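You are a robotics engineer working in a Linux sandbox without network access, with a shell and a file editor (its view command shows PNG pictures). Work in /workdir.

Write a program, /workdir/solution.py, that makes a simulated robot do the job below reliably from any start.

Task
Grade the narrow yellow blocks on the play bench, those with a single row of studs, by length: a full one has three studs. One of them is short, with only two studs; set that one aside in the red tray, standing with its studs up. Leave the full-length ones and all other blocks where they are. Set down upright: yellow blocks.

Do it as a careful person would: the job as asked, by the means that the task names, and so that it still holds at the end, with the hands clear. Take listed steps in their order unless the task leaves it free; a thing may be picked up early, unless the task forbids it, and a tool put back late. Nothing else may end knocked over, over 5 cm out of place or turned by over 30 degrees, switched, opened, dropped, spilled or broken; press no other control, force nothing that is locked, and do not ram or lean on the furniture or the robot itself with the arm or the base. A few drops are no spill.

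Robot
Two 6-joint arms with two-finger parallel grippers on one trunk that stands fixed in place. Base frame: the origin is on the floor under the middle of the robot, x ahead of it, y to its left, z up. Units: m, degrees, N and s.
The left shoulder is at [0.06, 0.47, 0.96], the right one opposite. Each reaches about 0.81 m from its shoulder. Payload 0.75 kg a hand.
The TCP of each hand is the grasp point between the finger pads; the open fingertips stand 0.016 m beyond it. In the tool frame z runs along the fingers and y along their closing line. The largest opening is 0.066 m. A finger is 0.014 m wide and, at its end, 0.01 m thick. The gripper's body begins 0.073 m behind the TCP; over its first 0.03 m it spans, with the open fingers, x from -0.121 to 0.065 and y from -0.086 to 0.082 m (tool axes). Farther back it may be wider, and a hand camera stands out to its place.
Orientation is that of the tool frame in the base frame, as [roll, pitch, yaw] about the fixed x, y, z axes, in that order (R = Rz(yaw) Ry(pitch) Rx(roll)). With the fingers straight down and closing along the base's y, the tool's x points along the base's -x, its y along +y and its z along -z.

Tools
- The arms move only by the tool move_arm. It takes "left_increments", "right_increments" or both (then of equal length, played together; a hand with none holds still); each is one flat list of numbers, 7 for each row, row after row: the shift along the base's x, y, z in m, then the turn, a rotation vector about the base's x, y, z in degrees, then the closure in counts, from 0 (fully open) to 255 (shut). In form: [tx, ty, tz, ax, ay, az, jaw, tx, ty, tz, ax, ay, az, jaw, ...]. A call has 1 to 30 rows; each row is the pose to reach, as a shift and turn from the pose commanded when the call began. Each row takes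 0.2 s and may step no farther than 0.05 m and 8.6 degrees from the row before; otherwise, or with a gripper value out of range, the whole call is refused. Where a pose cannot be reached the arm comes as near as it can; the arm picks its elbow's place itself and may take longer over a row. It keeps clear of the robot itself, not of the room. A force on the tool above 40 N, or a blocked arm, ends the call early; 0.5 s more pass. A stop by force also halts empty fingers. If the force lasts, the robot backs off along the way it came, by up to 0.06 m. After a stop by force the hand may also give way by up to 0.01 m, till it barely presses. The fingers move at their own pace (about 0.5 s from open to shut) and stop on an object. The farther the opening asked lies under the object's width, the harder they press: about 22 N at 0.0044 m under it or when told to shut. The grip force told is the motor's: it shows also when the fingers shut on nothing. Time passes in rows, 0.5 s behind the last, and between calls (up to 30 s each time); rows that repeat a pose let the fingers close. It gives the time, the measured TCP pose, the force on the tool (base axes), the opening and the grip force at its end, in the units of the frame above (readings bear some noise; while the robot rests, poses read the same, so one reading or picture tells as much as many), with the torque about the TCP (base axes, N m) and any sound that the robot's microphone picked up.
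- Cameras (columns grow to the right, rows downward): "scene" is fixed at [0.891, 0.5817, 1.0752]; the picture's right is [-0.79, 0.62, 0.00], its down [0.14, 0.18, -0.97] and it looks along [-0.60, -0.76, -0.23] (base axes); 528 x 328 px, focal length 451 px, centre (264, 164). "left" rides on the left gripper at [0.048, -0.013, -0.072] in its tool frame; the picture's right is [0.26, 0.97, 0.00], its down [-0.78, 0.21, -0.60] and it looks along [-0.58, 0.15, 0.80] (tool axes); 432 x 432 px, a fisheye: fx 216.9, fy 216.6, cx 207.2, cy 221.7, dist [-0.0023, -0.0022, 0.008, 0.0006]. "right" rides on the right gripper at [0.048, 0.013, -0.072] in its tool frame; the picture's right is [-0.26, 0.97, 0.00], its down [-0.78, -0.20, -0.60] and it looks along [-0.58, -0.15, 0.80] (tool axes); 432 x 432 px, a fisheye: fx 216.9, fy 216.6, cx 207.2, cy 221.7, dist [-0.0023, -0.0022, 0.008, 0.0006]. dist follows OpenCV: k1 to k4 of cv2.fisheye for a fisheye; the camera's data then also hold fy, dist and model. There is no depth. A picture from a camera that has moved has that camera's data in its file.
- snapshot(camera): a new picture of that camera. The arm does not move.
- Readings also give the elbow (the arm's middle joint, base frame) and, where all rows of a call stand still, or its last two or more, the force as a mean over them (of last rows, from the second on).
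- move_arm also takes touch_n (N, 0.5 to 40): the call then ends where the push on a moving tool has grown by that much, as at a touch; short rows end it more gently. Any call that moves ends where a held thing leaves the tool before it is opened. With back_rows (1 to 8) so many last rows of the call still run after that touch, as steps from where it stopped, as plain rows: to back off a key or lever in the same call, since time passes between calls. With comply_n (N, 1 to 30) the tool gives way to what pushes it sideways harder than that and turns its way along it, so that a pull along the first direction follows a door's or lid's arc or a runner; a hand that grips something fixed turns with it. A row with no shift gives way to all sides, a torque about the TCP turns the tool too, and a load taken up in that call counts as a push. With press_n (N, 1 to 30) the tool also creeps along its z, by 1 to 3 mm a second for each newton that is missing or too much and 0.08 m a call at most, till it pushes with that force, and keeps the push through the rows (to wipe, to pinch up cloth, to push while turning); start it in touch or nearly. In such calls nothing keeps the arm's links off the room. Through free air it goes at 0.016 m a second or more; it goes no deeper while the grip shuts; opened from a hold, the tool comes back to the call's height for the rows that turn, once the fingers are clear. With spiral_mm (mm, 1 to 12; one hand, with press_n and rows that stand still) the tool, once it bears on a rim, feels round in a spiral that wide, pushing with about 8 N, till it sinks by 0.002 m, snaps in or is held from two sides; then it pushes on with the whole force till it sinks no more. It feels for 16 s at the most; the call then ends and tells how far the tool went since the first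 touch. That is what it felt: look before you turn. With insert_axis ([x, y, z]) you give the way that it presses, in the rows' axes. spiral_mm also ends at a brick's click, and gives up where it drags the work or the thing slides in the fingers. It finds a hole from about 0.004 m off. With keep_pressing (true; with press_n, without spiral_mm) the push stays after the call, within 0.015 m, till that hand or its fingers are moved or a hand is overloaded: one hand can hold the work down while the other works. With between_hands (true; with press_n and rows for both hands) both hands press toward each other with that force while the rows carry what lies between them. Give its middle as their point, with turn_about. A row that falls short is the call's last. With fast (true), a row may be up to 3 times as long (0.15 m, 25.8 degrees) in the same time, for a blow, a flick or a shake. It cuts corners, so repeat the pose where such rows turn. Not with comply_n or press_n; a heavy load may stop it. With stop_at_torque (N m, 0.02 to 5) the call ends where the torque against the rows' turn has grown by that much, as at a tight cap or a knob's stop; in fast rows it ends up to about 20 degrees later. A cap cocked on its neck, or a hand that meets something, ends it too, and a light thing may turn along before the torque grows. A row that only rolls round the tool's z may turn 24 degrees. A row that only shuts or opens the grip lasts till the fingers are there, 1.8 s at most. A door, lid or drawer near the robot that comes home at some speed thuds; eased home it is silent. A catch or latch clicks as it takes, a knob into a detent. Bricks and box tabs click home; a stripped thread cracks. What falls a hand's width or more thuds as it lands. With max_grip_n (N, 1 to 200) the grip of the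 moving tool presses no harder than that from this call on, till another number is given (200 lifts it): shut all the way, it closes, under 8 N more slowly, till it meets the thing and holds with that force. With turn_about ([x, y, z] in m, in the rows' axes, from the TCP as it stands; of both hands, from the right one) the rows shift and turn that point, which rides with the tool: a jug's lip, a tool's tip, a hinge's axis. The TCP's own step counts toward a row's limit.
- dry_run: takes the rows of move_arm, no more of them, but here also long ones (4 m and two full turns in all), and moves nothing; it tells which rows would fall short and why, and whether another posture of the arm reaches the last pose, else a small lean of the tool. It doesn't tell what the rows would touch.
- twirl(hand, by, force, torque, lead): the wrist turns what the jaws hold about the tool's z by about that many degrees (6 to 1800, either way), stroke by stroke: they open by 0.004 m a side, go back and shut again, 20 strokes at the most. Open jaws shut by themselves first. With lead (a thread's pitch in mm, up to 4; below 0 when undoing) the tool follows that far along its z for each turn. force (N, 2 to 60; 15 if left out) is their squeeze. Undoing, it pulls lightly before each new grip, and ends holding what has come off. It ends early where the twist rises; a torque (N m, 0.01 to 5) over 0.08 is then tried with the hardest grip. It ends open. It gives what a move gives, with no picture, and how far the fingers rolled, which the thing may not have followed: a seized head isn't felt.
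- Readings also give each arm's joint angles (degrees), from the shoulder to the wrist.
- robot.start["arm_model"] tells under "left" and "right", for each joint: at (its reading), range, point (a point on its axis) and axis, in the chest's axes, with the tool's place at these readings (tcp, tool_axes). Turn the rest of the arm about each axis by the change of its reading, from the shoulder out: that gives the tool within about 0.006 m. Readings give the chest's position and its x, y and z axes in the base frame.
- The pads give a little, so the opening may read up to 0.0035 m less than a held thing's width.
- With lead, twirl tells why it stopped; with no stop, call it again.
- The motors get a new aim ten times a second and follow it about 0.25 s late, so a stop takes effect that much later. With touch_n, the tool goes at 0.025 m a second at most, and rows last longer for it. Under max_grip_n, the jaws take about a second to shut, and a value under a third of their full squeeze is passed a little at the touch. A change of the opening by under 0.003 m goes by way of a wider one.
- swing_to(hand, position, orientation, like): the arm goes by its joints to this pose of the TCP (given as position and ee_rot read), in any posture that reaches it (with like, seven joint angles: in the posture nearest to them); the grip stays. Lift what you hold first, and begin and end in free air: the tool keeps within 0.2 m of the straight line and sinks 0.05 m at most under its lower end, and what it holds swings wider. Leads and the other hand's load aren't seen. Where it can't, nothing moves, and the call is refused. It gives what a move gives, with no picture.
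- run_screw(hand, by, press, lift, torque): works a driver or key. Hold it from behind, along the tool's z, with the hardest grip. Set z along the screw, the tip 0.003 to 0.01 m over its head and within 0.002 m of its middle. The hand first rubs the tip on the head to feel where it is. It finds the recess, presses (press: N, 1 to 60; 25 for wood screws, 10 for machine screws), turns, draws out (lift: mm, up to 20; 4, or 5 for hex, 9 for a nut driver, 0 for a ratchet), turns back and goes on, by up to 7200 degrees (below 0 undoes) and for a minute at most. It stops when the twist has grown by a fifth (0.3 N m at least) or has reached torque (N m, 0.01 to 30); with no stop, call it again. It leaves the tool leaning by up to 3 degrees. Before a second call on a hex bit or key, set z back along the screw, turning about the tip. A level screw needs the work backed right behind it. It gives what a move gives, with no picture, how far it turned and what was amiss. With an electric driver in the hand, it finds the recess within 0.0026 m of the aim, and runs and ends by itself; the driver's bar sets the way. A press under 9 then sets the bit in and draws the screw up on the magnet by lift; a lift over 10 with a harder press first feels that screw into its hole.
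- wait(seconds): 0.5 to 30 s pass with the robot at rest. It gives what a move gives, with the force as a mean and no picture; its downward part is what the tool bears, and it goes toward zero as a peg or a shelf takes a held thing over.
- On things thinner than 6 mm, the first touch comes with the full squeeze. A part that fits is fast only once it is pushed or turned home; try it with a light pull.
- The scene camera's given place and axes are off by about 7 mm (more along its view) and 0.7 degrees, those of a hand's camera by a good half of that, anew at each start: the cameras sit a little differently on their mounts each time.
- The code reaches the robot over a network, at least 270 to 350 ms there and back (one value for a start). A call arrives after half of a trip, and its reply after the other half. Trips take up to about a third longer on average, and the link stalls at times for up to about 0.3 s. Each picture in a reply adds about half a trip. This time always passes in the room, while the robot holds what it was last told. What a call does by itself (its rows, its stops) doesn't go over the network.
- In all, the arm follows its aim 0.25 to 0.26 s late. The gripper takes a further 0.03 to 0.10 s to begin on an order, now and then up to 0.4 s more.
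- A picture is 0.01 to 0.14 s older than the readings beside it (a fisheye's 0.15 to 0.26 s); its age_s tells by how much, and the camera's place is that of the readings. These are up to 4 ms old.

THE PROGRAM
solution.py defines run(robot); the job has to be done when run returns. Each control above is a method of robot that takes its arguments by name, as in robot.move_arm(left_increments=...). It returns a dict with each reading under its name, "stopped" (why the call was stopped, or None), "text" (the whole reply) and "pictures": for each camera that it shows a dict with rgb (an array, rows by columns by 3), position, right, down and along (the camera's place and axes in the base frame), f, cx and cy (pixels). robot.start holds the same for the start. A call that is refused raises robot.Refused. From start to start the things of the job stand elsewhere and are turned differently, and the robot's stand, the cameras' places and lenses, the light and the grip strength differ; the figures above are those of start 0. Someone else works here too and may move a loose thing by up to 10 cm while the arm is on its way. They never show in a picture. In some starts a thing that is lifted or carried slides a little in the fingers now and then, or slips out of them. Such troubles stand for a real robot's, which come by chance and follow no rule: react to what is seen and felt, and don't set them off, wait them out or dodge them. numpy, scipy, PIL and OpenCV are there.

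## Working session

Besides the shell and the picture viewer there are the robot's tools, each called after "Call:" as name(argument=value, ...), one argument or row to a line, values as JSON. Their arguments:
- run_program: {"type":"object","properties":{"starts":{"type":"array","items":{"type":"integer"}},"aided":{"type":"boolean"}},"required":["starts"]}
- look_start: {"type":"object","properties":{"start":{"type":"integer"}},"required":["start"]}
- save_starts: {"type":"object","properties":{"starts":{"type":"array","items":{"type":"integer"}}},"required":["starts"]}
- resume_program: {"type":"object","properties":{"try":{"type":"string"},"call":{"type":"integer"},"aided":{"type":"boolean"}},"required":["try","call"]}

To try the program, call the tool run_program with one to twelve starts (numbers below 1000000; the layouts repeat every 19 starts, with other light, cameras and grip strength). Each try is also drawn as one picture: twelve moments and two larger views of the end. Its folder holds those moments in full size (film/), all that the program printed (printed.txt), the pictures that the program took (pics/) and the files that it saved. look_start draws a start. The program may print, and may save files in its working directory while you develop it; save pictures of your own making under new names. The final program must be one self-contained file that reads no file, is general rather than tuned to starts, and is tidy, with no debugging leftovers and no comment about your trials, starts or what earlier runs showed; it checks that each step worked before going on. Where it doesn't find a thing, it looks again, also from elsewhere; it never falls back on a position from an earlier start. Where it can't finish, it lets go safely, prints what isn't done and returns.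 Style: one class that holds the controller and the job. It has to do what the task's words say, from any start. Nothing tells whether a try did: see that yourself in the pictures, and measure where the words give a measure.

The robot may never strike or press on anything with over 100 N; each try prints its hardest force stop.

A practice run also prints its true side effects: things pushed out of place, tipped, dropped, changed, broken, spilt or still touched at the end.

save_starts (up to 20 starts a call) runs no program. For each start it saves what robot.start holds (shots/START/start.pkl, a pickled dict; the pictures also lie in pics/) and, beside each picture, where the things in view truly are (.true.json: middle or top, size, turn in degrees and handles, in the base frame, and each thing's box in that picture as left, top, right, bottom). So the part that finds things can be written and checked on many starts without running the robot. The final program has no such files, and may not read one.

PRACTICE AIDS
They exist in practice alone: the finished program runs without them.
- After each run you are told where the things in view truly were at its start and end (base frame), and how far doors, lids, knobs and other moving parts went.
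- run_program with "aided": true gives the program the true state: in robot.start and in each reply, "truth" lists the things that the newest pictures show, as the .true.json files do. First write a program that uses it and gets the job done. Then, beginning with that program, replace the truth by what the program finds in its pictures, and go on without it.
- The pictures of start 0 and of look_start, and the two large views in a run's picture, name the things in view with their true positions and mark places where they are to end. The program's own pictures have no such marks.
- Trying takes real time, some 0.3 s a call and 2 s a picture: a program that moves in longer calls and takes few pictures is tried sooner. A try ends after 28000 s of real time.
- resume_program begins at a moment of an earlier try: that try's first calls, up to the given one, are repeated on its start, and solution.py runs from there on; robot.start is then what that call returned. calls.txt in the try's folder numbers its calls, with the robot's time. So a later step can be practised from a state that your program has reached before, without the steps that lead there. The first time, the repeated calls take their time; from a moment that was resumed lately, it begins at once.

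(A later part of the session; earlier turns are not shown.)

```bash
cd /workdir; wc -l dev/*.py; sed -n 1,330p dev/main.py
```

```text
   55 dev/base.py
   43 dev/calib.py
   10 dev/col.py
   23 dev/col2.py
   16 dev/col3.py
   16 dev/dataset.py
   11 dev/fric.py
   26 dev/fric2.py
   55 dev/hook.py
   27 dev/kin.py
  921 dev/main.py
    8 dev/mont.py
   17 dev/ov.py
  268 dev/p1_vision.py
   35 dev/rv.py
   24 dev/shape.py
   13 dev/sheet.py
   14 dev/summ.py
   16 dev/t1.py
   31 dev/t1r.py
   16 dev/t2.py
   33 dev/t3.py
   71 dev/vis0.py
 1749 total
"""Set the short (two-stud) narrow yellow block upright in the red tray.

Things are found by fitting their outlines to the hand cameras' pictures. A small search over
grasps and resting places picks the hand, and adds stops on the bench where one arm cannot reach
both block and tray or where the block has to be stood up again. Lengths are in metres, angles in
degrees.
"""
from types import SimpleNamespace

import cv2
import numpy as np
from scipy.optimize import least_squares
from scipy.spatial.transform import Rotation

# The things. Every close look measures the bench's height anew, starting from BENCH_Z.
BENCH_Z = 0.76
PITCH = 0.033                   # stud spacing, and the width of a narrow block
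BODY_HEIGHT = 0.0385
BLOCK_HEIGHT = 0.058
STUD_WIDTH = 0.028
TRAY_HALF = np.array([0.095, 0.0775])
TRAY_HEIGHT = 0.05
TRAY_FLOOR = 0.004
TRAY_WALL = 0.012               # from the rim's outer edge in to the floor
CLUTTER_HEIGHT = 0.065
WORK_AREA = np.array([[0.2, -0.85], [0.95, 0.65]])
CELL = 0.005

# The robot. Joints: azimuth, shoulder, elbow, forearm roll, wrist pitch, tool roll.
HANDS = ("right", "left")
SHOULDER = {"right": np.array([0.06, -0.47, 0.96]), "left": np.array([0.06, 0.47, 0.96])}
PARKED = {"right": np.array([0.28, -0.45, 1.06]), "left": np.array([0.28, 0.45, 1.06])}
UPPER_ARM, FOREARM, WRIST_TO_TCP = 0.3059, 0.3, 0.1997
STRETCH = 0.578                 # the wrist stays this near the shoulder
JOINT_RANGE = np.array([[-120, -60, 0, -110, 25, -160], [120, 77, 150, 110, 115, 160]])
JOINT_PLAY = np.array([0.08, 0.85, 0.4, 0.12, 0.15, 0.1])   # how far a joint trails its command
PLATFORM_X, PLATFORM_Z = 0.19, 0.845
OPENING = 0.066

# The moves.
TRAVEL_GAP = 0.03               # kept over everything while the hand travels
VIEW_HEIGHT = 0.15
BRISK, GENTLE = 0.03, 0.01      # length of a row
SURVEY = [(x, y) for x in (0.42, 0.6) for y in (-0.15, 0.1, -0.4, 0.35)]
REGRASP_COST, WORST_COST = 3.0, 200.0
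MOST_ROUNDS = 14

UP = np.array([0.0, 0.0, 1.0])
FINGERS_DOWN = np.diag([-1.0, 1.0, -1.0])


# ---------------------------------------------------------------- geometry

def turn(axis, degrees):
    """Rotation matrix (or a stack of them) about one of the axes 'x', 'y', 'z'."""
    angle = np.radians(degrees)
    i, j, k = np.roll([0, 1, 2], -"xyz".index(axis))
    matrix = np.zeros(np.shape(angle) + (3, 3))
    matrix[..., i, i] = 1.0
    matrix[..., j, j] = matrix[..., k, k] = np.cos(angle)
    matrix[..., k, j] = np.sin(angle)
    matrix[..., j, k] = -np.sin(angle)
    return matrix


def spin(vector):
    return Rotation.from_rotvec(vector, degrees=True).as_matrix()


def rotvec(matrix):
    return Rotation.from_matrix(matrix).as_rotvec(degrees=True)


def length(vectors):
    return np.sqrt(np.square(vectors).sum(-1))


def unit(vectors):
    return vectors / (length(vectors)[..., None] + 1e-12)


def acos(cosine):
    return np.degrees(np.arccos(np.clip(cosine, -1, 1)))


def atan(y, x):
    return np.degrees(np.arctan2(y, x))


def corner(a, b, opposite):
    """Angle between the sides a and b of a triangle."""
    return acos((a * a + b * b - opposite * opposite) / (2 * a * b))


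def angle_between(rot, other):
    return acos(((rot * other).sum((-1, -2)) - 1) / 2)


def placed(points, pos, rot):
    """Points of a body in the base frame, for one pose of it or a stack of poses."""
    return points @ np.swapaxes(rot, -1, -2) + pos[..., None, :]


def grid(xs, ys):
    return np.stack(np.meshgrid(xs, ys, indexing="ij"), axis=-1)


def records(rows, *names):
    """A table of rows as one array for each named column."""
    return SimpleNamespace(**{name: np.array(column) for name, column in zip(names, zip(*rows))})


def select(table, index):
    return SimpleNamespace(**{name: np.asarray(column)[index] for name, column in vars(table).items()})


# ---------------------------------------------------------------- shapes

def rounded_rectangle(half_x, half_y, radius, z, per_corner=5):
    quarter = np.repeat(np.arange(4), per_corner) * np.pi / 2
    angle = quarter + np.tile(np.linspace(0, np.pi / 2, per_corner), 4)
    return np.column_stack([
        np.sign(np.cos(quarter + np.pi / 4)) * (half_x - radius) + radius * np.cos(angle),
        np.sign(np.sin(quarter + np.pi / 4)) * (half_y - radius) + radius * np.sin(angle),
        np.full(len(angle), z)])


def block_shape(along, across):
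    """Convex parts of a block; origin in the middle of its base, x along it, z to the studs."""
    body = np.vstack([rounded_rectangle(along * PITCH / 2, across * PITCH / 2, 0.002, z, 2)
                      for z in (0.0, BODY_HEIGHT)])
    stud = np.vstack([rounded_rectangle(r, r, r - 0.002, z, 4) for r, z in
                      ((STUD_WIDTH / 2, BODY_HEIGHT), (STUD_WIDTH / 2, BLOCK_HEIGHT - 0.0025),
                       (0.012, BLOCK_HEIGHT))])
    return [body] + [stud + [(i - (along - 1) / 2) * PITCH, (j - (across - 1) / 2) * PITCH, 0.0]
                     for i in range(along) for j in range(across)]


SHAPES = {
    "short": block_shape(2, 1),
    "full": block_shape(3, 1),
    "square": block_shape(2, 2),
    "tray": [np.vstack([rounded_rectangle(*TRAY_HALF, 0.019, TRAY_HEIGHT - z) for z in (0, 0.005)]),
             np.vstack([rounded_rectangle(*TRAY_HALF - 0.004, 0.015, TRAY_HEIGHT),
                        rounded_rectangle(*TRAY_HALF - TRAY_WALL, 0.012, 0.0)])],
}
CORNERS = {kind: np.vstack(parts) for kind, parts in SHAPES.items()}
BLOCK_BOX = np.array([(x, y, z) for x in (-PITCH, 0, PITCH) for y in (-PITCH / 2, PITCH / 2)
                      for z in (0, BLOCK_HEIGHT)])
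RESTS = {"upright": np.eye(3), "on its side": turn("x", 90),
         "on end": turn("y", 90), "upside down": turn("x", 180)}
YELLOW_KINDS = [("short", rest) for rest in RESTS] + [
    ("full", "upright"), ("full", "on its side"), ("square", "upright")]


def resting_pose(kind, rest, place, yaw):
    """Pose of a thing that rests with the middle of its footprint at place."""
    corners = CORNERS[kind] @ RESTS[rest].T
    anchor = (corners.min(0) + corners.max(0)) / 2
    anchor[2] = corners[:, 2].min()
    heading = turn("z", yaw)
    return place - heading @ anchor, heading @ RESTS[rest]


def beyond_rim(tray, points):
    """How far points lie outside the tray's rim, seen from above; below 0 within it."""
    over = np.abs((points - tray.pos) @ tray.rot[:, :2]) - TRAY_HALF + 0.019
    return length(np.maximum(over, 0)) + np.minimum(over.max(-1), 0) - 0.019


def hand_shape(opening):
    """Points on the outside of the gripper in the tool frame; the first eight are its fingertips."""
    finger = [(0.016, 0.007, 0.007, 0.01), (0.0, 0.012, 0.016, 0.013), (-0.012, 0.015, 0.023, 0.016),
              (-0.024, 0.018, 0.03, 0.02), (-0.048, 0.025, 0.042, 0.027)]
    return np.array(
        [(x, side * (opening / 2 + thick), z) for z, near, far, thick in finger
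         for x in (near, -far) for side in (-1, 1)]
        + [(x, y, -0.073) for x in (-0.04, 0.04) for y in np.linspace(-0.086, 0.086, 5)]
        + [(x, y, z) for x, z in ((0.065, -0.066), (0.07, -0.1), (-0.08, -0.075), (-0.121, -0.078))
           for y in (-0.025, 0.025)]
        + [(x, y, -WRIST_TO_TCP) for x in (-0.04, 0.04) for y in (-0.04, 0.04)])


def grasp_table():
    """Tool poses in the block's frame, with the width gripped and a cost for the weaker holds."""
    def across(tilts):
        return (turn("z", [0, 180])[:, None] @ turn("y", 180 + tilts)).reshape(-1, 3, 3)
    all_round, from_above = across(np.arange(0, 360, 7.5)), across(np.arange(-45, 46, 7.5))
    table = [((0, 0, 0.027), rot, PITCH, 0.0) for rot in all_round]
    table += [(BLOCK_HEIGHT / 2 * UP - np.copysign([PITCH / 2, 0.006, 0], rot[:, 2]), rot, BLOCK_HEIGHT, 2.0)
              for rot in turn("x", 90) @ all_round]
    # Where there is little room beside the block: near an end, higher up, or by one stud.
    for x, z, width, cost in ((0.018, 0.029, PITCH, 3), (0, 0.037, PITCH, 3), (0.018, 0.037, PITCH, 6),
                              (0, 0.044, PITCH, 8), (PITCH / 2, 0.058, STUD_WIDTH, 20)):
        table += [((end, 0, z), rot, width, cost) for rot in from_above for end in {x, -x}]
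    return records(table, "pos", "rot", "width", "cost")


GRASPS = grasp_table()


# ---------------------------------------------------------------- arm

def arm_joints(hand, pos, rot):
    wrist = pos - WRIST_TO_TCP * rot[..., 2] - SHOULDER[hand]
    azimuth, slope = atan(wrist[..., 1], wrist[..., 0]), acos(unit(wrist)[..., 2])
    upper = slope - corner(UPPER_ARM, length(wrist), FOREARM)
    fore = slope + corner(FOREARM, length(wrist), UPPER_ARM)
    m = np.swapaxes(turn("z", azimuth) @ turn("y", fore), -1, -2) @ rot
    return np.stack([azimuth, upper, fore - upper, atan(m[..., 1, 2], m[..., 0, 2]),
                     acos(m[..., 2, 2]), atan(m[..., 2, 1], -m[..., 2, 0])], axis=-1)


def tool_pose(hand, joints):
    azimuth, shoulder, elbow, twist, pitch, roll = np.moveaxis(joints, -1, 0)
    upper = turn("z", azimuth) @ turn("y", shoulder)
    fore = upper @ turn("y", elbow)
    rot = fore @ turn("z", twist) @ turn("y", pitch) @ turn("z", roll)
    return SHOULDER[hand] + (UPPER_ARM * upper + FOREARM * fore + WRIST_TO_TCP * rot)[..., 2], rot


def within_reach(hand, pos, rot):
    """The tool's orientation, slanted outward as far as it takes to reach pos, and that slant."""
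    outward = pos - SHOULDER[hand]
    slant = np.maximum(acos((unit(outward) * rot[..., 2]).sum(-1))
                       - corner(length(outward), WRIST_TO_TCP, STRETCH), 0)
    return spin(unit(np.cross(rot[..., 2], outward)) * slant[..., None]) @ rot, slant


# ---------------------------------------------------------------- pictures

def grow(mask, radius):
    disc = cv2.getStructuringElement(cv2.MORPH_ELLIPSE, (2 * radius + 1, 2 * radius + 1))
    return cv2.dilate(mask.astype(np.uint8), disc) > 0


def mend(mask, radius):
    """A mask with its narrow gaps closed."""
    return ~grow(~grow(mask, radius), radius)


def lens_radius(picture, radians):
    """Distance from the picture's centre, in focal lengths, of a ray at this angle."""
    if picture.get("model") != "fisheye":
        return np.tan(np.minimum(radians, 1.5))
    return radians * (1 + sum(k * radians ** (2 * i + 2) for i, k in enumerate(picture["dist"])))


def make_view(picture, pivot, lean):
    """Rays and colour maps of a picture whose camera is truly turned by lean about pivot."""
    rows, columns = picture["rgb"].shape[:2]
    focal = np.array([picture["f"], picture.get("fy", picture["f"])])
    centre = np.array([picture["cx"], picture["cy"]]) - 0.5
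    plane = (np.dstack(np.meshgrid(np.arange(columns), np.arange(rows))) - centre) / focal
    angles = np.linspace(0, 1.5, 1500)
    angle = np.interp(length(plane), lens_radius(picture, angles), angles)
    rays = np.dstack([unit(plane) * np.sin(angle)[..., None], np.cos(angle)])
    axes = spin(lean) @ spin(rotvec(np.column_stack([picture[k] for k in ("right", "down", "along")])))

    r, g, b = np.moveaxis(cv2.GaussianBlur(picture["rgb"].astype(np.float32), (0, 0), 0.6), 2, 0)
    yellow = (g - b) / (g + 8) - np.abs(r - g) / (r + 8) - 2 * np.maximum(g - r - 5, 0) / (g + 8)
    red = np.minimum((r - g) / (r + 8) - np.maximum(g - b, 0) / (g + 8), 0.35)
    cool = np.maximum(g, b) - r > 0.25 * np.maximum(g, b) + 12
    # Fingers, and blue or green things, may hide an outline: they count neither for nor against it.
    hidden = (r - b < 0.3 * np.percentile(r - b, 80)) & (r < 200) | cool
    return SimpleNamespace(
        picture=picture, focal=focal, centre=centre, rays=rays @ axes.T, axes=axes, pivot=pivot,
        position=pivot + spin(lean) @ (picture["position"] - pivot), hidden=hidden,
        level={"yellow": yellow, "red": red},
        mask={"yellow": mend((yellow > 0.52) & ~hidden, 2), "red": mend((red > 0.1) & ~hidden, 2), "cool": cool})


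def sample(view, mask, points):
    """Whether these points appear on a mask of the picture."""
    local = unit((points - view.position) @ view.axes)
    radius = lens_radius(view.picture, np.arccos(np.clip(local[..., 2], 0, 1)))
    pixels = np.rint(unit(local[..., :2]) * radius[..., None] * view.focal + view.centre).astype(int)
    inside = (local[..., 2] > 0.1) & np.all((pixels >= 0) & (pixels < mask.shape[::-1]), axis=-1)
    pixels[~inside] = 0
    return inside & mask[pixels[..., 1], pixels[..., 0]]


def outline_distance(kind, offset, rot, rays):
    """Signed angle (radians) from each ray to the outline of a thing at offset from the camera."""
    middle = unit(offset + rot @ CORNERS[kind].mean(0))
    across = unit(np.array([middle[2], 0.0, -middle[0]]))
    basis = np.column_stack([across, np.cross(middle, across), middle])
    distance = np.full(len(rays), np.inf)
    for part in SHAPES[kind]:
        corners = (part @ rot.T + offset) @ basis
        plane = corners[:, :2] / np.maximum(corners[:, 2:], 0.003)
        hull = cv2.convexHull(plane.astype(np.float32), returnPoints=False).ravel()
        (x0, y0), (x1, y1) = plane[hull - 0].T, plane[np.roll(hull, -1)].T
        normals = unit(np.column_stack([y1 - y0, x0 - x1, x1 * y0 - x0 * y1]))
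        distance = np.minimum(distance, (normals @ basis.T @ rays.T).max(axis=0))
    return distance


def silhouette(view, kind, pos, rot):
    corners = unit(placed(CORNERS[kind], pos, rot) - view.position)
    middle = unit(corners.mean(0))
    inside = view.rays @ middle >= (corners @ middle).min()
    inside[inside] = outline_distance(kind, pos - view.position, rot, view.rays[inside]) < 0
    return inside


def blobs(mask, least):
    """The filled patches of a mask that have at least so many pixels, largest first."""
    contours, _ = cv2.findContours(mask.astype(np.uint8), cv2.RETR_EXTERNAL, cv2.CHAIN_APPROX_NONE)
    return [cv2.drawContours(np.zeros(mask.shape, np.uint8), [c], -1, 1, -1) > 0
            for c in sorted(contours, key=cv2.contourArea, reverse=True) if cv2.contourArea(c) >= least]


def edge_patch(view, colour, blob, unknown):
    """Pixels round a blob's edge, each with how much it belongs to the blob (0 to 1)."""
    size = np.sqrt(blob.sum())
    band = int(np.clip(size / 5, 5, 14))
    usable = ~grow(unknown, 1)
    zone = grow(blob, band) & grow(~blob, band) & usable
    around = zone & ~grow(blob, 2)
    edge = (blob & grow(~blob, 1) & usable).sum()
    if around.sum() < 20 or edge < 15:
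        return None
    level = view.level[colour]
    high = np.median(level[blob])
    low = np.clip(np.median(level[around]), high - 0.55, high - 0.2)
    share = np.clip(2 * (level - low) / (high - low) - 0.5, 0, 1)
    share[~grow(~blob, 2)] = 1.0
    chosen = np.random.default_rng(0).permutation(np.flatnonzero(zone))[:1200]
    return SimpleNamespace(rays=view.rays.reshape(-1, 3)[chosen], share=share.ravel()[chosen],
```

```bash
cd /workdir; sed -n 330,700p dev/main.py
```

```text
    return SimpleNamespace(rays=view.rays.reshape(-1, 3)[chosen], share=share.ravel()[chosen],
                           weight=zone.sum() / len(chosen) / edge, size=size, blob=blob, known=usable)


def edge_errors(view, patch, kind, pos, rot, blur, every=1):
    """Residuals whose norm is about the outline's mean error in pixels."""
    distance = outline_distance(kind, pos - view.position, rot, patch.rays[::every]) * view.focal[0]
    errors = 0.5 - 0.5 * np.tanh(distance / blur) - patch.share[::every]
    return errors * np.sqrt(3 * blur * patch.weight * every)


def fit_outline(view, patch, kind, pose_of, spread, start=None):
    """Fit the pose pose_of(x) to the patch; x is held near 0, each part as far as spread says."""
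    def residuals(x, blur, every):
        return np.concatenate([6 * edge_errors(view, patch, kind, *pose_of(x * spread), blur, every), x])
    x = np.zeros(len(spread)) if start is None else start / spread
    for blur, every in ((np.clip(patch.size / 12, 2.5, 8), 3), (1.2, 1)):
        result = least_squares(residuals, x, args=(blur, every), ftol=2e-3, max_nfev=20)
        x = result.x
    pos, rot = pose_of(x * spread)
    drawn = silhouette(view, kind, pos, rot)
    return SimpleNamespace(
        kind=kind, x=x * spread, cost=2 * result.cost, shown=(pos, rot), size=patch.size, blob=patch.blob,
        overlap=(drawn & patch.blob & patch.known).sum() / max(((drawn | patch.blob) & patch.known).sum(), 1),
        seen=sample(view, patch.known, placed(CORNERS[kind], pos, rot)).mean())


def fit_resting(view, patch, kind, rest, place, yaw, spread):
    """Place and yaw of a resting thing, with the further lean of the camera that they imply."""
    def pose_of(x):
        pos, rot = resting_pose(kind, rest, place + x[:3], yaw + x[3])
        back = turn("x", -x[4]) @ turn("y", -x[5])
        return view.pivot + back @ (pos - view.pivot), back @ rot
    fit = fit_outline(view, patch, kind, pose_of, np.array(spread))
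    fit.rest, fit.place, fit.yaw, fit.lean = rest, place + fit.x[:3], yaw + fit.x[3], np.append(fit.x[4:], 0)
    fit.pos, fit.rot = resting_pose(kind, rest, fit.place, fit.yaw)
    return fit


def locate(view, blob):
    """Rough place of a blob on the bench, and its area in square metres; None if it is far off."""
    ray = unit(view.rays[blob].mean(0))
    distance = (BENCH_Z + 0.028 - view.position[2]) / min(ray[2], -0.01)
    xy = (view.position + distance * ray)[:2]
    if np.any(xy < WORK_AREA[0]) or np.any(xy > WORK_AREA[1]):
        return None, 0.0
    return np.append(xy, BENCH_Z), blob.sum() * (distance / view.focal[0]) ** 2


def identify(view, patch, kinds, place, lean_spread):
    """The fit of that (kind, rest) among kinds which explains a patch near place best."""
    guesses = []
    for kind, rest in kinds:
        yaws = np.arange(0, 180 if rest in ("upright", "upside down") else 360, 15)
        errors = np.array([length(edge_errors(view, patch, kind, *resting_pose(kind, rest, place, yaw),
                                              patch.size / 12, 4)) for yaw in yaws])
        dips = np.flatnonzero((errors <= np.roll(errors, 1)) & (errors <= np.roll(errors, -1)))
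        guesses += [(errors[i], kind, rest, yaws[i]) for i in dips]
    spread = (0.06, 0.06, 0.01, 60, lean_spread, lean_spread)
    return min((fit_resting(view, patch, kind, rest, place, yaw, spread)
                for _, kind, rest, yaw in sorted(guesses)[:8]), key=lambda fit: fit.cost)


def no_third_stud(view, bare, fit):
    """Whether bare ground shows at both ends of a block, where a full one would go on."""
    pos, rot = fit.shown
    own = grow(silhouette(view, "short", pos, rot), 2)
    ends = [end for end in (rot[:, 0], -rot[:, 0]) if end[2] > -0.5]
    return all((silhouette(view, "full", pos + PITCH / 2 * end, rot) & bare & ~own).sum() > 0.05 * own.sum()
               for end in ends)


# ---------------------------------------------------------------- the job

class BlockGrader:
    """Drives the arms, keeps what they have seen, and does the job."""

    def __init__(self, robot):
        self.robot = robot
        self.readings = robot.start
        self.jaw = dict.fromkeys(HANDS, 0)
        self.lead = {hand: np.zeros(6) for hand in HANDS}   # joint commands less joint angles
        self.lean = {hand: np.zeros(3) for hand in HANDS}   # true turn of the tool from the read one
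        self.hand = HANDS[0]                                # the hand at work; the other is parked
        self.grasp = None                                   # the tool in the held block's frame
        self.taken_from = None                              # the tool's pose when it gripped
        self.block = self.tray = None
        self.bench_z = BENCH_Z
        self.on_bench = []                                  # points at which something has stood
        self.hints = {"block": [], "tray": []}              # (doubt, place) worth a closer look
        self.trouble = None                                 # why the last step failed
        self.cells = grid(*(np.arange(low, high, CELL) for low, high in WORK_AREA.T))
        self.clutter = np.zeros(self.cells.shape[:2], bool)

    # ------------------------------------------------------------ moving

    def pose(self, hand):
        """Where the TCP is and how the tool is truly turned."""
        rot = Rotation.from_euler("xyz", self.readings[hand + "_ee_rot"], degrees=True).as_matrix()
        return np.array(self.readings[hand + "_position"]), spin(self.lean[hand]) @ rot

    def joints(self, hand, pos, rot):
        return arm_joints(hand, pos, spin(-self.lean[hand]) @ rot)

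    def reachable(self, hand, pos, rot):
        rot, slant = within_reach(hand, pos, spin(-self.lean[hand]) @ rot)
        return spin(self.lean[hand]) @ rot, slant

    def send(self, hand, rows):
        """Play rows of shifts and turns; False if the robot ended them early."""
        rows = np.column_stack([rows, np.full(len(rows), self.jaw[hand])])
        self.readings = self.robot.move_arm(**{hand + "_increments": rows.ravel().tolist()})
        if self.readings["stopped"]:
            self.lead[hand] = np.zeros(6)
        return not self.readings["stopped"]

    def follow(self, hand, pos, rot, step):
        """Run along closely spaced poses, commanding each joint ahead by its play."""
        joints = self.joints(hand, pos, rot)
        leads = [self.lead[hand]]
        for change in np.diff(joints, axis=0):
            leads.append(np.clip(leads[-1] + 4 * change, -JOINT_PLAY, JOINT_PLAY))
        pos, rot = tool_pose(hand, joints + leads)
        effort = np.maximum(length(np.diff(pos, axis=0)) / step, angle_between(rot[1:], rot[:-1]) / 6)
        effort = np.append(0, np.cumsum(effort))
        marks = np.searchsorted(effort, np.linspace(0, effort[-1], int(effort[-1]) + 2))
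        marks = np.append(marks, marks[-1])
        for first in range(0, len(marks) - 1, 30):
            origin, rows = marks[first], marks[first + 1:first + 31]
            self.lead[hand] = leads[rows[-1]]
            if not self.send(hand, np.hstack([pos[rows] - pos[origin], rotvec(rot[rows] @ rot[origin].T)])):
                return False
        return True

    def line(self, hand, pos, rot):
        """Poses along a straight line to a goal, the wrist turning as its joints' ranges allow."""
        here, facing = self.pose(hand)
        ends = self.joints(hand, here, facing), self.joints(hand, pos, self.reachable(hand, pos, rot)[0])
        return np.linspace(here, pos, 300), spin(self.lean[hand]) @ tool_pose(hand, np.linspace(*ends, 300))[1]

    def move(self, hand, pos, rot, step=GENTLE, tolerance=0.003):
        """Go straight to a pose and make up what the arm falls short; False if it is held off."""
        for _ in range(3):
            ran = self.follow(hand, *self.line(hand, pos, rot), step)
            error = self.pose(hand)[0] - pos
            if ran and length(error) < tolerance:
                break
            if error[2] > 0.008 and step <= GENTLE:
                return False
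        return length(error) < 2 * tolerance

    def headroom(self, pos, rot):
        """How far the hand, with what it holds, is above the height at which it may travel."""
        points = hand_shape(OPENING)
        if self.grasp:
            points = np.vstack([points, (BLOCK_BOX - self.grasp.pos) @ self.grasp.rot])
        points = placed(points, pos, rot)
        tops = np.interp(points[..., 0] - PLATFORM_X, [0.02, 0.06], [PLATFORM_Z, self.bench_z + CLUTTER_HEIGHT])
        return (points[..., 2] - tops).min(-1) - TRAVEL_GAP

    def rise(self, hand):
        """Lift the hand straight up to where it may travel."""
        pos, rot = self.pose(hand)
        lift = -self.headroom(pos, rot)
        return lift < 0.008 or self.move(hand, pos + (lift + 0.005) * UP, rot, 2 * GENTLE, 0.01)

    def travel(self, hand, pos, rot):
        """Go to a pose over everything on the bench, ending above it if it is too low."""
        for _ in range(3):
            if not self.rise(hand):
                return False
            way, turns = self.line(hand, pos, rot)
            lift = np.maximum(-self.headroom(way, turns), 0)
            way[:, 2] += np.maximum(lift - np.linspace(lift[0], 0, len(lift)), 0)
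            turns[1:] = self.reachable(hand, way[1:], turns[1:])[0]
            if self.follow(hand, way, turns, BRISK) and length(self.pose(hand)[0] - way[-1]) < 0.015:
                return True
        return False

    def set_jaws(self, hand, opening):
        counts = int(np.clip(255 * (1 - opening / OPENING), 0, 255))
        if counts != self.jaw[hand]:
            self.jaw[hand] = counts
            self.send(hand, np.zeros((4, 6)))
        return self.readings[hand + "_gripper_width"]

    def park(self, hand):
        parked = length(self.pose(hand)[0] - PARKED[hand]) < 0.04
        return parked or self.travel(hand, PARKED[hand], FINGERS_DOWN)

    def use(self, hand):
        """Make this the hand at work, with the other one out of its way."""
        self.hand = hand
        return self.park(HANDS[1 - HANDS.index(hand)])

    # ------------------------------------------------------------ seeing

    def look(self):
        """Study a new picture of the hand at work; returns which of block and tray it showed."""
        picture = self.robot.snapshot(camera=self.hand)["pictures"][self.hand]
        return self.study(self.hand, picture)

    def study(self, hand, picture):
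        view = make_view(picture, self.pose(hand)[0], self.lean[hand])
        tray = self.spot_tray(view, 3.0)
        if tray and tray.seen > 0.7 and tray.cost < 60:
            self.lean[hand] = self.lean[hand] + tray.lean
            view = make_view(picture, view.pivot, self.lean[hand])
        of_tray = np.zeros_like(view.hidden)
        if self.tray:
            of_tray = view.mask["red"] & grow(silhouette(view, "tray", self.tray.pos, self.tray.rot), 12)
        bare = ~(view.hidden | view.mask["yellow"] | view.mask["red"])
        block = self.spot_held_block(view) if self.grasp else self.spot_block(view, bare | of_tray)
        others = (view.mask["yellow"] | view.mask["red"] | view.mask["cool"]) & ~of_tray
        self.map_clutter(view, bare, others & ~grow(block.blob, 4) if block else others)
        return {name for name, fit in (("block", block), ("tray", tray)) if fit}

    def note_footing(self, view, fit, floor):
        self.on_bench += list(placed(CORNERS[fit.kind], fit.pos, fit.rot)[::4, :2])
        if length(fit.place - view.position) < 0.25:
            self.bench_z = fit.place[2] - floor

    def spot_tray(self, view, lean_spread):
        """The red tray's fit. A partial view can only confirm that it stands where it stood."""
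        for blob in blobs(view.mask["red"], 600)[:3]:
            place, area = locate(view, blob)
            unknown = view.hidden & ~blob | view.mask["yellow"] | view.mask["red"] & ~blob
            patch = area > 0.006 and edge_patch(view, "red", blob, unknown)
            if not patch:
                continue
            fits = [identify(view, patch, [("tray", "upright")], place, lean_spread)]
            if self.tray:
                fits += [fit_resting(view, patch, "tray", "upright", self.tray.place, self.tray.yaw, spread)
                         for spread in ((0.03, 0.03, 0.01, 15, lean_spread, lean_spread),
                                        (0.003, 0.003, 0.003, 1, 0.7, 0.7))]
            fit = min(fits, key=lambda fit: fit.cost)
            if fit.overlap > 0.9 and fit.seen > 0.55 and fit.cost < 200 and abs(fit.place[2] - BENCH_Z) < 0.03:
                self.tray = fit
                self.note_footing(view, fit, 0.0)
                return fit
            if self.tray and fits[-1].overlap > 0.92 and length(fits[-1].x[:2]) < 0.015:
                return fits[-1]
            self.hints["tray"].append((100 - 2000 * area, place))
        return None

    def yellow_fits(self, view, lean_spread):
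        """Fits of the yellow things that could be the short block, nearest to its last place first."""
        found = [(*locate(view, blob), blob) for blob in blobs(view.mask["yellow"], 120)]
        found = [(place, blob) for place, area, blob in found if 0.0009 < area < 0.008]
        centre = self.block.place if self.block else view.pivot
        for place, blob in sorted(found, key=lambda item: length(item[0] - centre))[:5]:
            patch = edge_patch(view, "yellow", blob, view.hidden | view.mask["yellow"] & ~blob)
            fit = patch and identify(view, patch, YELLOW_KINDS, place, lean_spread)
            if fit and fit.kind == "short" and fit.overlap > 0.6:
                yield fit

    def add_hint(self, fit):
        away = length(fit.place - self.block.place) if self.block else (fit.rest != "upright") * 0.2
        self.hints["block"].append((fit.cost + 100 * (1 - fit.seen) + 400 * away, fit.place))

    def spot_block(self, view, ground):
        """The short block's fit, if the view proves its length; doubtful ones become hints."""
        for fit in self.yellow_fits(view, 2.5):
            away = length(fit.place - self.block.place) if self.block else np.inf
            clear = fit.overlap > 0.84 and fit.size > 38 and abs(fit.place[2] - BENCH_Z) < 0.028
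            followed = away < 0.025 and fit.rest == self.block.rest and fit.seen > 0.4
            graded = (fit.seen > 0.8 and (fit.rest == "upright" or away < 0.25)
                      and no_third_stud(view, ground, fit))
            if clear and (followed or graded):
                self.block = fit
                self.note_footing(view, fit, TRAY_FLOOR * self.in_tray())
                return fit
            self.add_hint(fit)
        return None

    def spot_held_block(self, view):
        """Measure how the block sits in the fingers, in which it may slide and swing."""
        tcp, tool = self.pose(self.hand)
        grasp = self.grasp

        def pose_of(x):
            rot = tool @ turn("y", x[3]) @ grasp.rot.T
            return tcp + tool @ x[:3] - rot @ grasp.pos, rot
        expected = silhouette(view, "short", *pose_of(np.zeros(4)))
        near = blobs(view.mask["yellow"] & grow(expected, 40), 500)
        blob = max(near, key=lambda blob: (blob & expected).sum(), default=None)
        patch = near and edge_patch(view, "yellow", blob, view.hidden | view.mask["yellow"] & ~blob)
        if not patch:
            return None
        fit = min((fit_outline(view, patch, "short", pose_of, np.array([0.006, 0.004, 0.006, 8]),
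                               np.array([0, 0, 0, swing])) for swing in (0, -20, 20)), key=lambda fit: fit.cost)
        if fit.overlap > 0.85:
            pos, rot = pose_of(fit.x * [1, 0, 1, 1])
            grasp.pos, grasp.rot = (tcp - pos) @ rot, rot.T @ tool
        return fit

    def map_clutter(self, view, bare, things):
        """Mark the cells of the bench near the camera that other things stand on."""
        low, high = (np.dstack([self.cells, np.full(self.clutter.shape, self.bench_z + z)])
                     for z in (0.004, 0.03))
        near = length(low - view.position) < 0.4
        things = ~mend(~things, 2)
        self.clutter &= ~(near & (sample(view, bare, low) | sample(view, bare, high)))
        self.clutter |= near & sample(view, things, low) & sample(view, things, high)

    def in_tray(self):
        return bool(self.tray) and beyond_rim(self.tray, self.block.place) < -TRAY_WALL

    def look_at(self, place, aside):
        """Look down on a place with the holding or else the nearer hand, turned aside by some degrees."""
        hand = self.hand if self.grasp else min(
            HANDS, key=lambda hand: length(place - SHOULDER[hand]) - 0.06 * (hand == self.hand))
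        outward = (place - SHOULDER[hand]) * [1, 1, 0]
        pos = place - unit(outward) * max(length(outward) - 0.59, 0)
        pos[2] = self.bench_z + VIEW_HEIGHT
        rot = turn("z", atan(outward[1], outward[0]) + aside) @ FINGERS_DOWN
        if self.use(hand) and self.travel(hand, pos, rot) and not self.holds():
            self.set_jaws(hand, OPENING)
        return self.look()

    def search(self, thing):
        """Look for 'block' or 'tray': where it was, where it seems to be, then all over the bench."""
        last = getattr(self, thing)
        planned = [(100 + 10 * i, np.array([*xy, BENCH_Z])) for i, xy in enumerate(SURVEY)]
        planned += [(0, last.place)] if last else []
        for aside in (0, 50):
            visited = []
            while len(visited) < 2 * len(SURVEY):
                places = [(doubt, place) for doubt, place in planned + self.hints[thing]
                          if all(length((place - other)[:2]) > 0.04 for other in visited)]
                if not places:
                    break
                visited.append(min(places, key=lambda item: item[0])[1])
                if thing in self.look_at(visited[-1], aside):
                    self.hints[thing] = []
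                    return True
        self.trouble = f"the {thing} was not found"
        return False

    # ------------------------------------------------------------ planning

    def clearance(self, points, tips=0):
        """Least distance of each set of points from the things about; tips may come near the bench."""
        distance = cv2.distanceTransform((~self.clutter).astype(np.uint8), cv2.DIST_L2, 5) * CELL
        cell = np.clip(np.rint((points[..., :2] - WORK_AREA[0]) / CELL), 0, np.array(distance.shape) - 1)
        height = points[..., 2] - self.bench_z
        wall = np.abs(beyond_rim(self.tray, points) + TRAY_WALL / 2) - TRAY_WALL / 2
        obstacles = ((distance[cell[..., 0].astype(int), cell[..., 1].astype(int)], height - CLUTTER_HEIGHT),
                     (wall, height - TRAY_HEIGHT),
                     (points[..., 0] - PLATFORM_X, points[..., 2] - PLATFORM_Z))
        gaps = [np.hypot(np.maximum(beside, 0), np.maximum(over, 0)).min(-1) for beside, over in obstacles]
        return np.min(gaps + [height[..., tips:].min(-1, initial=1.0)], axis=0)

    def hand_clearance(self, pos, rot, width):
        return self.clearance(placed(hand_shape(min(width + 0.01, OPENING)), pos, rot), 8)

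    @staticmethod
    def crowding(gap):
        return 2 * np.maximum(0.024 / np.maximum(gap, 1e-4) - 1, 0) ** 2

    def handling_cost(self, hand, pos, rot, grasps):
        """For each block pose and each grasp, how awkward it is to have the hand there."""
        costs = np.full((len(pos), len(grasps.pos)), np.inf)
        level = np.abs(rot[:, 2] @ grasps.rot[:, :, 1].T) < 0.2
        from_above = rot[:, 2] @ grasps.rot[:, :, 2].T < -0.3
        for width in np.unique(grasps.width):
            i, j = np.nonzero(level & from_above & (grasps.width == width))
            if len(i) == 0:
                continue
            tcp = pos[i] + (rot[i] @ grasps.pos[j, :, None])[..., 0]
            tool, slant = self.reachable(hand, tcp, rot[i] @ grasps.rot[j])
```

```bash
cd /workdir; sed -n 700,1100p dev/main.py; cat dev/hook.py
```

```text
            tool, slant = self.reachable(hand, tcp, rot[i] @ grasps.rot[j])
            joints = self.joints(hand, tcp, tool)
            strain = np.maximum(np.maximum(JOINT_RANGE[0] - joints, joints - JOINT_RANGE[1]).max(-1), 0)
            cost = (slant / 4) ** 2 + (strain / 2) ** 3 + (acos(-tool[:, 2, 2]) / 40) ** 2
            fair = (slant < 20) & (strain < 8)
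            gap = self.hand_clearance(tcp[fair], tool[fair], width)
            costs[i[fair], j[fair]] = cost[fair] + self.crowding(gap)
        return costs

    def stands(self):
        """Poses in which the block may be put down: in the tray, or where the bench is known to be."""
        offsets = grid(np.linspace(-0.03, 0.03, 7), np.linspace(-0.02, 0.02, 5)).reshape(-1, 2)
        goals = self.tray.place + offsets @ self.tray.rot[:, :2].T + TRAY_FLOOR * UP
        hull = cv2.convexHull(np.float32(self.on_bench) * 1000)
        spots = np.vstack([self.cells[::4, ::4].reshape(-1, 2), self.block.place[:2]])
        inside = np.array([cv2.pointPolygonTest(hull, tuple(xy * 1000), True) for xy in spots]) / 1000
        spots = np.column_stack([spots, np.full(len(spots), self.bench_z)])
        usable = (inside > 0.008) & (beyond_rim(self.tray, spots) > 0.025)
        groups = [("upright", goals, (length(offsets) / 0.03) ** 2, True)]
        for rest in ["upright"] if self.block.rest == "upright" else ["upright", "on end", "on its side"]:
            groups.append((rest, spots[usable], np.maximum(2 - inside[usable] / 0.02, 0) ** 2, False))

        poses = []
        for rest, places, costs, final in groups:
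            for yaw in np.arange(0, 180 if rest == "upright" else 360, 15):
                pos, rot = resting_pose("short", rest, places, yaw)
                gap = self.clearance(placed(BLOCK_BOX, pos, rot), len(BLOCK_BOX))
                for twin in (rot, rot @ turn("z", 180)):
                    poses += [(p, twin, cost, final, rest) for p, cost in zip(pos, costs + self.crowding(gap))
                              if cost < WORST_COST]
        return records(poses, "pos", "rot", "cost", "final", "rest")

    def plan(self):
        """The stands, each with the least cost of finishing the job by way of it."""
        stands = self.stands()
        firm = select(GRASPS, GRASPS.cost < 3)
        handling = np.array([self.handling_cost(hand, stands.pos, stands.rot, firm) for hand in HANDS])
        stands.total = np.where(stands.final, stands.cost, np.inf)
        for _ in range(5):
            onward = (handling + stands.total[:, None]).min(1) + firm.cost
            regrasp = REGRASP_COST + (handling + onward[:, None]).min((0, 2))
            stands.total = stands.cost + np.where(stands.final, 0, regrasp)
        return stands

    def change(self, last, hand, pos, rot):
        """A small cost for turning the hand far, or a larger one for giving up the last target."""
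        if last is None:
            return angle_between(rot, self.pose(hand)[1]) / 300
        return 3 * (hand != last.hand) + np.minimum(angle_between(rot, last.rot) / 15, 2) + np.minimum(
            length(pos - last.pos) / 0.02, 1)

    def choose_grasp(self, last):
        """Hand and tool pose with which to take the block from where it is; None if there is none."""
        stands, block = self.plan(), self.block
        pos, rot = placed(GRASPS.pos, block.pos, block.rot), block.rot @ GRASPS.rot
        targets = []
        for hand in HANDS:
            costs = (self.handling_cost(hand, block.pos[None], block.rot[None], GRASPS)[0]
                     + self.change(last, hand, pos, rot) + GRASPS.cost)
            likely = np.argsort(costs)[:24]
            onward = self.handling_cost(hand, stands.pos, stands.rot, select(GRASPS, likely))
            targets += zip(costs[likely] + (onward + stands.total[:, None]).min(0), [hand] * len(likely), likely)
        cost, hand, g = min(targets)
        if cost > WORST_COST:
            return None
        return SimpleNamespace(hand=hand, pos=pos[g], rot=self.reachable(hand, pos[g], rot[g])[0],
                               grasp=select(GRASPS, g), needs="block", cost=cost)

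    def choose_stand(self, last):
        """Where the tool is to be when it lets go of the block; None if it can do so nowhere."""
        stands, hand = self.plan(), self.hand
        pos, rot = stands.pos + stands.rot @ self.grasp.pos, stands.rot @ self.grasp.rot
        costs = (self.handling_cost(hand, stands.pos, stands.rot, select(self.grasp, None))[:, 0]
                 + self.change(last, hand, pos, rot) + stands.total)
        s = np.argmin(costs)
        if costs[s] > WORST_COST:
            return None
        return SimpleNamespace(hand=hand, pos=pos[s], rot=self.reachable(hand, pos[s], rot[s])[0],
                               rest=stands.rest[s], needs="tray" if stands.final[s] else None, cost=costs[s])

    # ------------------------------------------------------------ handling

    def room_to_open(self, pos, rot, width):
        """An opening that shares the room between the block and whatever stands next to it."""
        return min(width + 0.01 + max(self.hand_clearance(pos, rot, width) - 0.003, 0), OPENING)

    def holds(self):
        """Whether the block is in the fingers; one that has left them is expected below them."""
        if self.grasp:
            self.block.place = np.append(self.pose(self.hand)[0][:2], self.bench_z)
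            if self.readings[self.hand + "_gripper_width"] < 0.015:
                self.grasp, self.trouble = None, "the block slipped out of the fingers"
        return self.grasp is not None

    def close_in(self, choose, standoff, height):
        """Bring the hand to height over a target, which is chosen anew after every look.

        A new or shifted target is first looked at from standoff back along the fingers.
        """
        target, close, carrying = None, False, self.holds()
        for _ in range(10):
            last, target = target, choose(target)
            if target is None:
                self.trouble = "no safe way to take the block on was found"
                return None
            steady = (last is not None and last.hand == target.hand and length(last.pos - target.pos) < 0.03
                      and angle_between(last.rot, target.rot) < 16)
            pos, rot = self.pose(target.hand)
            if steady and close and length((pos - target.pos)[:2]) < 0.008 and angle_between(rot, target.rot) < 8:
                return target
            close = steady and self.move(target.hand, target.pos + height * UP, target.rot)
            if not steady and self.use(target.hand):
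                self.travel(target.hand, target.pos - standoff * target.rot[:, 2], target.rot)
            if self.holds() != carrying:
                return None
            if target.needs not in self.look() | {None}:
                if not self.search(target.needs) or self.holds() != carrying:
                    return None
                target = None
        self.trouble = "the hand could not be brought into place"
        return None

    def pick_up(self):
        """Grip the block and lift it; True if it is then in the fingers."""
        target = self.close_in(self.choose_grasp, 0.1, 0.055)
        if target is None:
            return False
        hand, opening = target.hand, self.room_to_open(target.pos, target.rot, target.grasp.width)
        self.set_jaws(hand, opening)
        self.trouble = "the fingers did not close on the block"
        if not self.move(hand, target.pos, target.rot):
            return False
        if abs(self.set_jaws(hand, 0.0) - target.grasp.width) > 0.006:
            self.set_jaws(hand, opening)
            return False
        self.grasp, self.taken_from = target.grasp, target
        self.rise(hand)
        return self.holds()

    def lower(self, target):
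        """Lower the block till something bears it; False unless that is near the expected height."""
        hand, shortfall = self.hand, 0.0
        self.trouble = "the block did not come to rest where it should"
        if not self.move(hand, target.pos + 0.022 * UP, target.rot):
            return False
        for _ in range(14):
            pos, rot = self.pose(hand)
            goal = pos - 0.004 * UP
            self.follow(hand, *self.line(hand, goal, rot), GENTLE)
            if not self.holds():
                return False
            shortfall = max(shortfall + self.pose(hand)[0][2] - goal[2] - 0.001, 0)
            if shortfall > 0.005:
                self.send(hand, np.array([[0, 0, shortfall, 0, 0, 0]]))
                return True
        return False

    def let_go(self):
        width, self.grasp = self.grasp.width, None
        self.set_jaws(self.hand, self.room_to_open(*self.pose(self.hand), width))
        self.rise(self.hand)

    def put_down(self):
        """Carry the block to its next stand and leave it there."""
        for _ in range(3):
            self.look()
            target = self.holds() and self.close_in(self.choose_stand, 0.14, 0.08)
            if not target:
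                return
            if self.lower(target):
                self.block.rest = target.rest
                self.let_go()
                return
            self.rise(self.hand)

    def put_back(self):
        """Leave a block that cannot be taken on where it was picked up."""
        if self.holds():
            self.travel(self.hand, self.taken_from.pos, self.taken_from.rot)
            self.lower(self.taken_from)
        if self.holds():
            self.let_go()

    # ------------------------------------------------------------ the whole

    def glance_round(self):
        """Take from the first pictures where the tray is and where the short block may be."""
        pictures = self.robot.start["pictures"]
        view = make_view(pictures["scene"], np.array(pictures["scene"]["position"]), np.zeros(3))
        self.spot_tray(view, 0.7)
        for fit in self.yellow_fits(view, 0.7):
            self.add_hint(fit)
        for hand in HANDS:
            self.study(hand, pictures[hand])

    def work(self):
        """Move the block on till it is seen upright in the tray; False if that cannot be done."""
        self.glance_round()
        if not (self.tray or self.search("tray")):
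            return False
        for _ in range(MOST_ROUNDS):
            if not self.search("block"):
                return False
            if self.block.rest == "upright" and self.in_tray():
                return True
            if self.pick_up():
                self.put_down()
                self.put_back()
        return False

    def run(self):
        done = self.work()
        for hand in HANDS:
            self.park(hand)
        if done:
            print("Done: the short yellow block stands upright in the red tray.")
        else:
            print(f"Not done: the short yellow block does not stand in the red tray; {self.trouble}.")


def run(robot):
    BlockGrader(robot).run()


# ======== development hook
import pickle, time, traceback, copy
_LOG=[]; _OUT=[]
def _p(*a): _OUT.append(' '.join(str(x) for x in a))
def _mm(v): return '['+' '.join('%.0f'%(1000*x) for x in v)+']'
def _dg(v): return '['+' '.join('%.1f'%x for x in v)+']'
class _Rec:
    def __init__(s,r): s.r=r; s.start=r.start; s.Refused=r.Refused; s.truth=r.start.get('truth'); s.n=0
    def move_arm(s,**k):
        o=s.r.move_arm(**k); s.n+=1
        h=[x for x in k if x.endswith('_increments')][0][:-11]
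        _p('   #%d mv %s rows %d t=%.1f'%(s.n,h[0],len(k[h+'_increments'])//7,o['clock']),_mm(o[h+'_position']),'cmd',_mm(k[h+'_increments'][-7:-4]),'F',_dg(o[h+'_wrist_force']),'w %.4f'%o[h+'_gripper_width'],('STOPPED '+o['stopped']) if o['stopped'] else '',
           ' '.join(l for l in o['text'].split('\n') if not l.startswith(('left_','right_','clock','chest','left joints','right joints')))[:300])
        return o
    def snapshot(s,**k):
        o=s.r.snapshot(**k); s.n+=1; s.truth=o.get('truth'); return o
def _state(j): return copy.deepcopy({k:v for k,v in vars(j).items() if k not in ('robot','readings','cells')})|{'readings':{k:v for k,v in j.readings.items() if k not in('pictures','truth')}}
def _wrap(name,show):
    f=getattr(BlockGrader,name)
    def g(j,*a,**k):
        if name=='study': _LOG.append((j.robot.n,a[0],a[1],_state(j),j.robot.truth))
        t=time.process_time(); o=f(j,*a,**k); s=show(j,a,o)
        if s is not None: _p(name,s,'(%.1fs)'%(time.process_time()-t) if time.process_time()-t>1.5 else '')
        return o
    setattr(BlockGrader,name,g)
def _tr(j,name):
    for t in j.robot.truth or []:
        if t['name']==name: return t
def _fit(j,f,name):
    if f is None: return 'none'
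    s='%s %s yaw %.0f cost %.0f ov %.2f seen %.2f size %.0f lean%s'%(f.rest,_mm(f.place),f.yaw%180,f.cost,f.overlap,f.seen,f.size,_dg(f.lean[:2]))
    t=_tr(j,name)
    if t: s+=' ERR'+_mm(f.place[:2]-t['centre'][:2])+' %.0f tilt %s'%((f.yaw-t['yaw']+90)%180-90,t['tilt'])
    return s
def _tg(j,a,t):
    if t is None: return 'none'
    return ' '.join('%s=%s'%(k,v if k!='cost' else round(v,1)) for k,v in vars(t).items() if k not in('pos','rot','grasp'))+(_mm(t.grasp.pos) if hasattr(t,'grasp') else '')+' '+_mm(t.pos)+' tilt %.0f roll %.0f yaw %.0f gap %.0f'%(np.degrees(np.arcsin(-t.rot[2,0])),np.degrees(np.arcsin(t.rot[2,1])),atan(-t.rot[0,1],t.rot[1,1]),1000*j.hand_clearance(t.pos,t.rot,PITCH))
_wrap('spot_tray',lambda j,a,o:_fit(j,o,'sorting tray'))
_wrap('spot_block',lambda j,a,o:_fit(j,o,'two-stud block'))
_wrap('spot_held_block',lambda j,a,o:'none' if o is None else _mm(o.x[:3])+' swing %.1f cost %.0f ov %.2f seen %.2f'%(o.x[3],o.cost,o.overlap,o.seen))
_wrap('add_hint',lambda j,a,o:_fit(j,a[0],'two-stud block'))
_wrap('study',lambda j,a,o:'#%d %s lean %s bench %.3f'%(j.robot.n,a[0],_dg(j.lean[a[0]][:2]),j.bench_z))
_wrap('choose_grasp',_tg); _wrap('choose_stand',_tg)
for _n in ('pick_up','lower','search'): _wrap(_n,lambda j,a,o:'== %s'%o)
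for _n in ('move','travel'): _wrap(_n,lambda j,a,o:None if o else 'FAILED to '+_mm(a[1]))
def run(robot):
    j=BlockGrader(_Rec(robot))
    try:
        if '_before' in globals(): _before(j)
        j.run()
    except Exception: _p(traceback.format_exc()); print(traceback.format_exc()[-600:])
    open('trace.txt','w').write('\n'.join(_OUT)+'\n'); pickle.dump(_LOG,open('log.pkl','wb'))
    print('calls',j.robot.n,'clock',j.readings['clock'],'picks',[l[11:16].strip() for l in _OUT if l.startswith('pick_up')],'lowers',[l[9:14].strip() for l in _OUT if l.startswith('lower')],'stops',sum('STOPPED' in l for l in _OUT))
```

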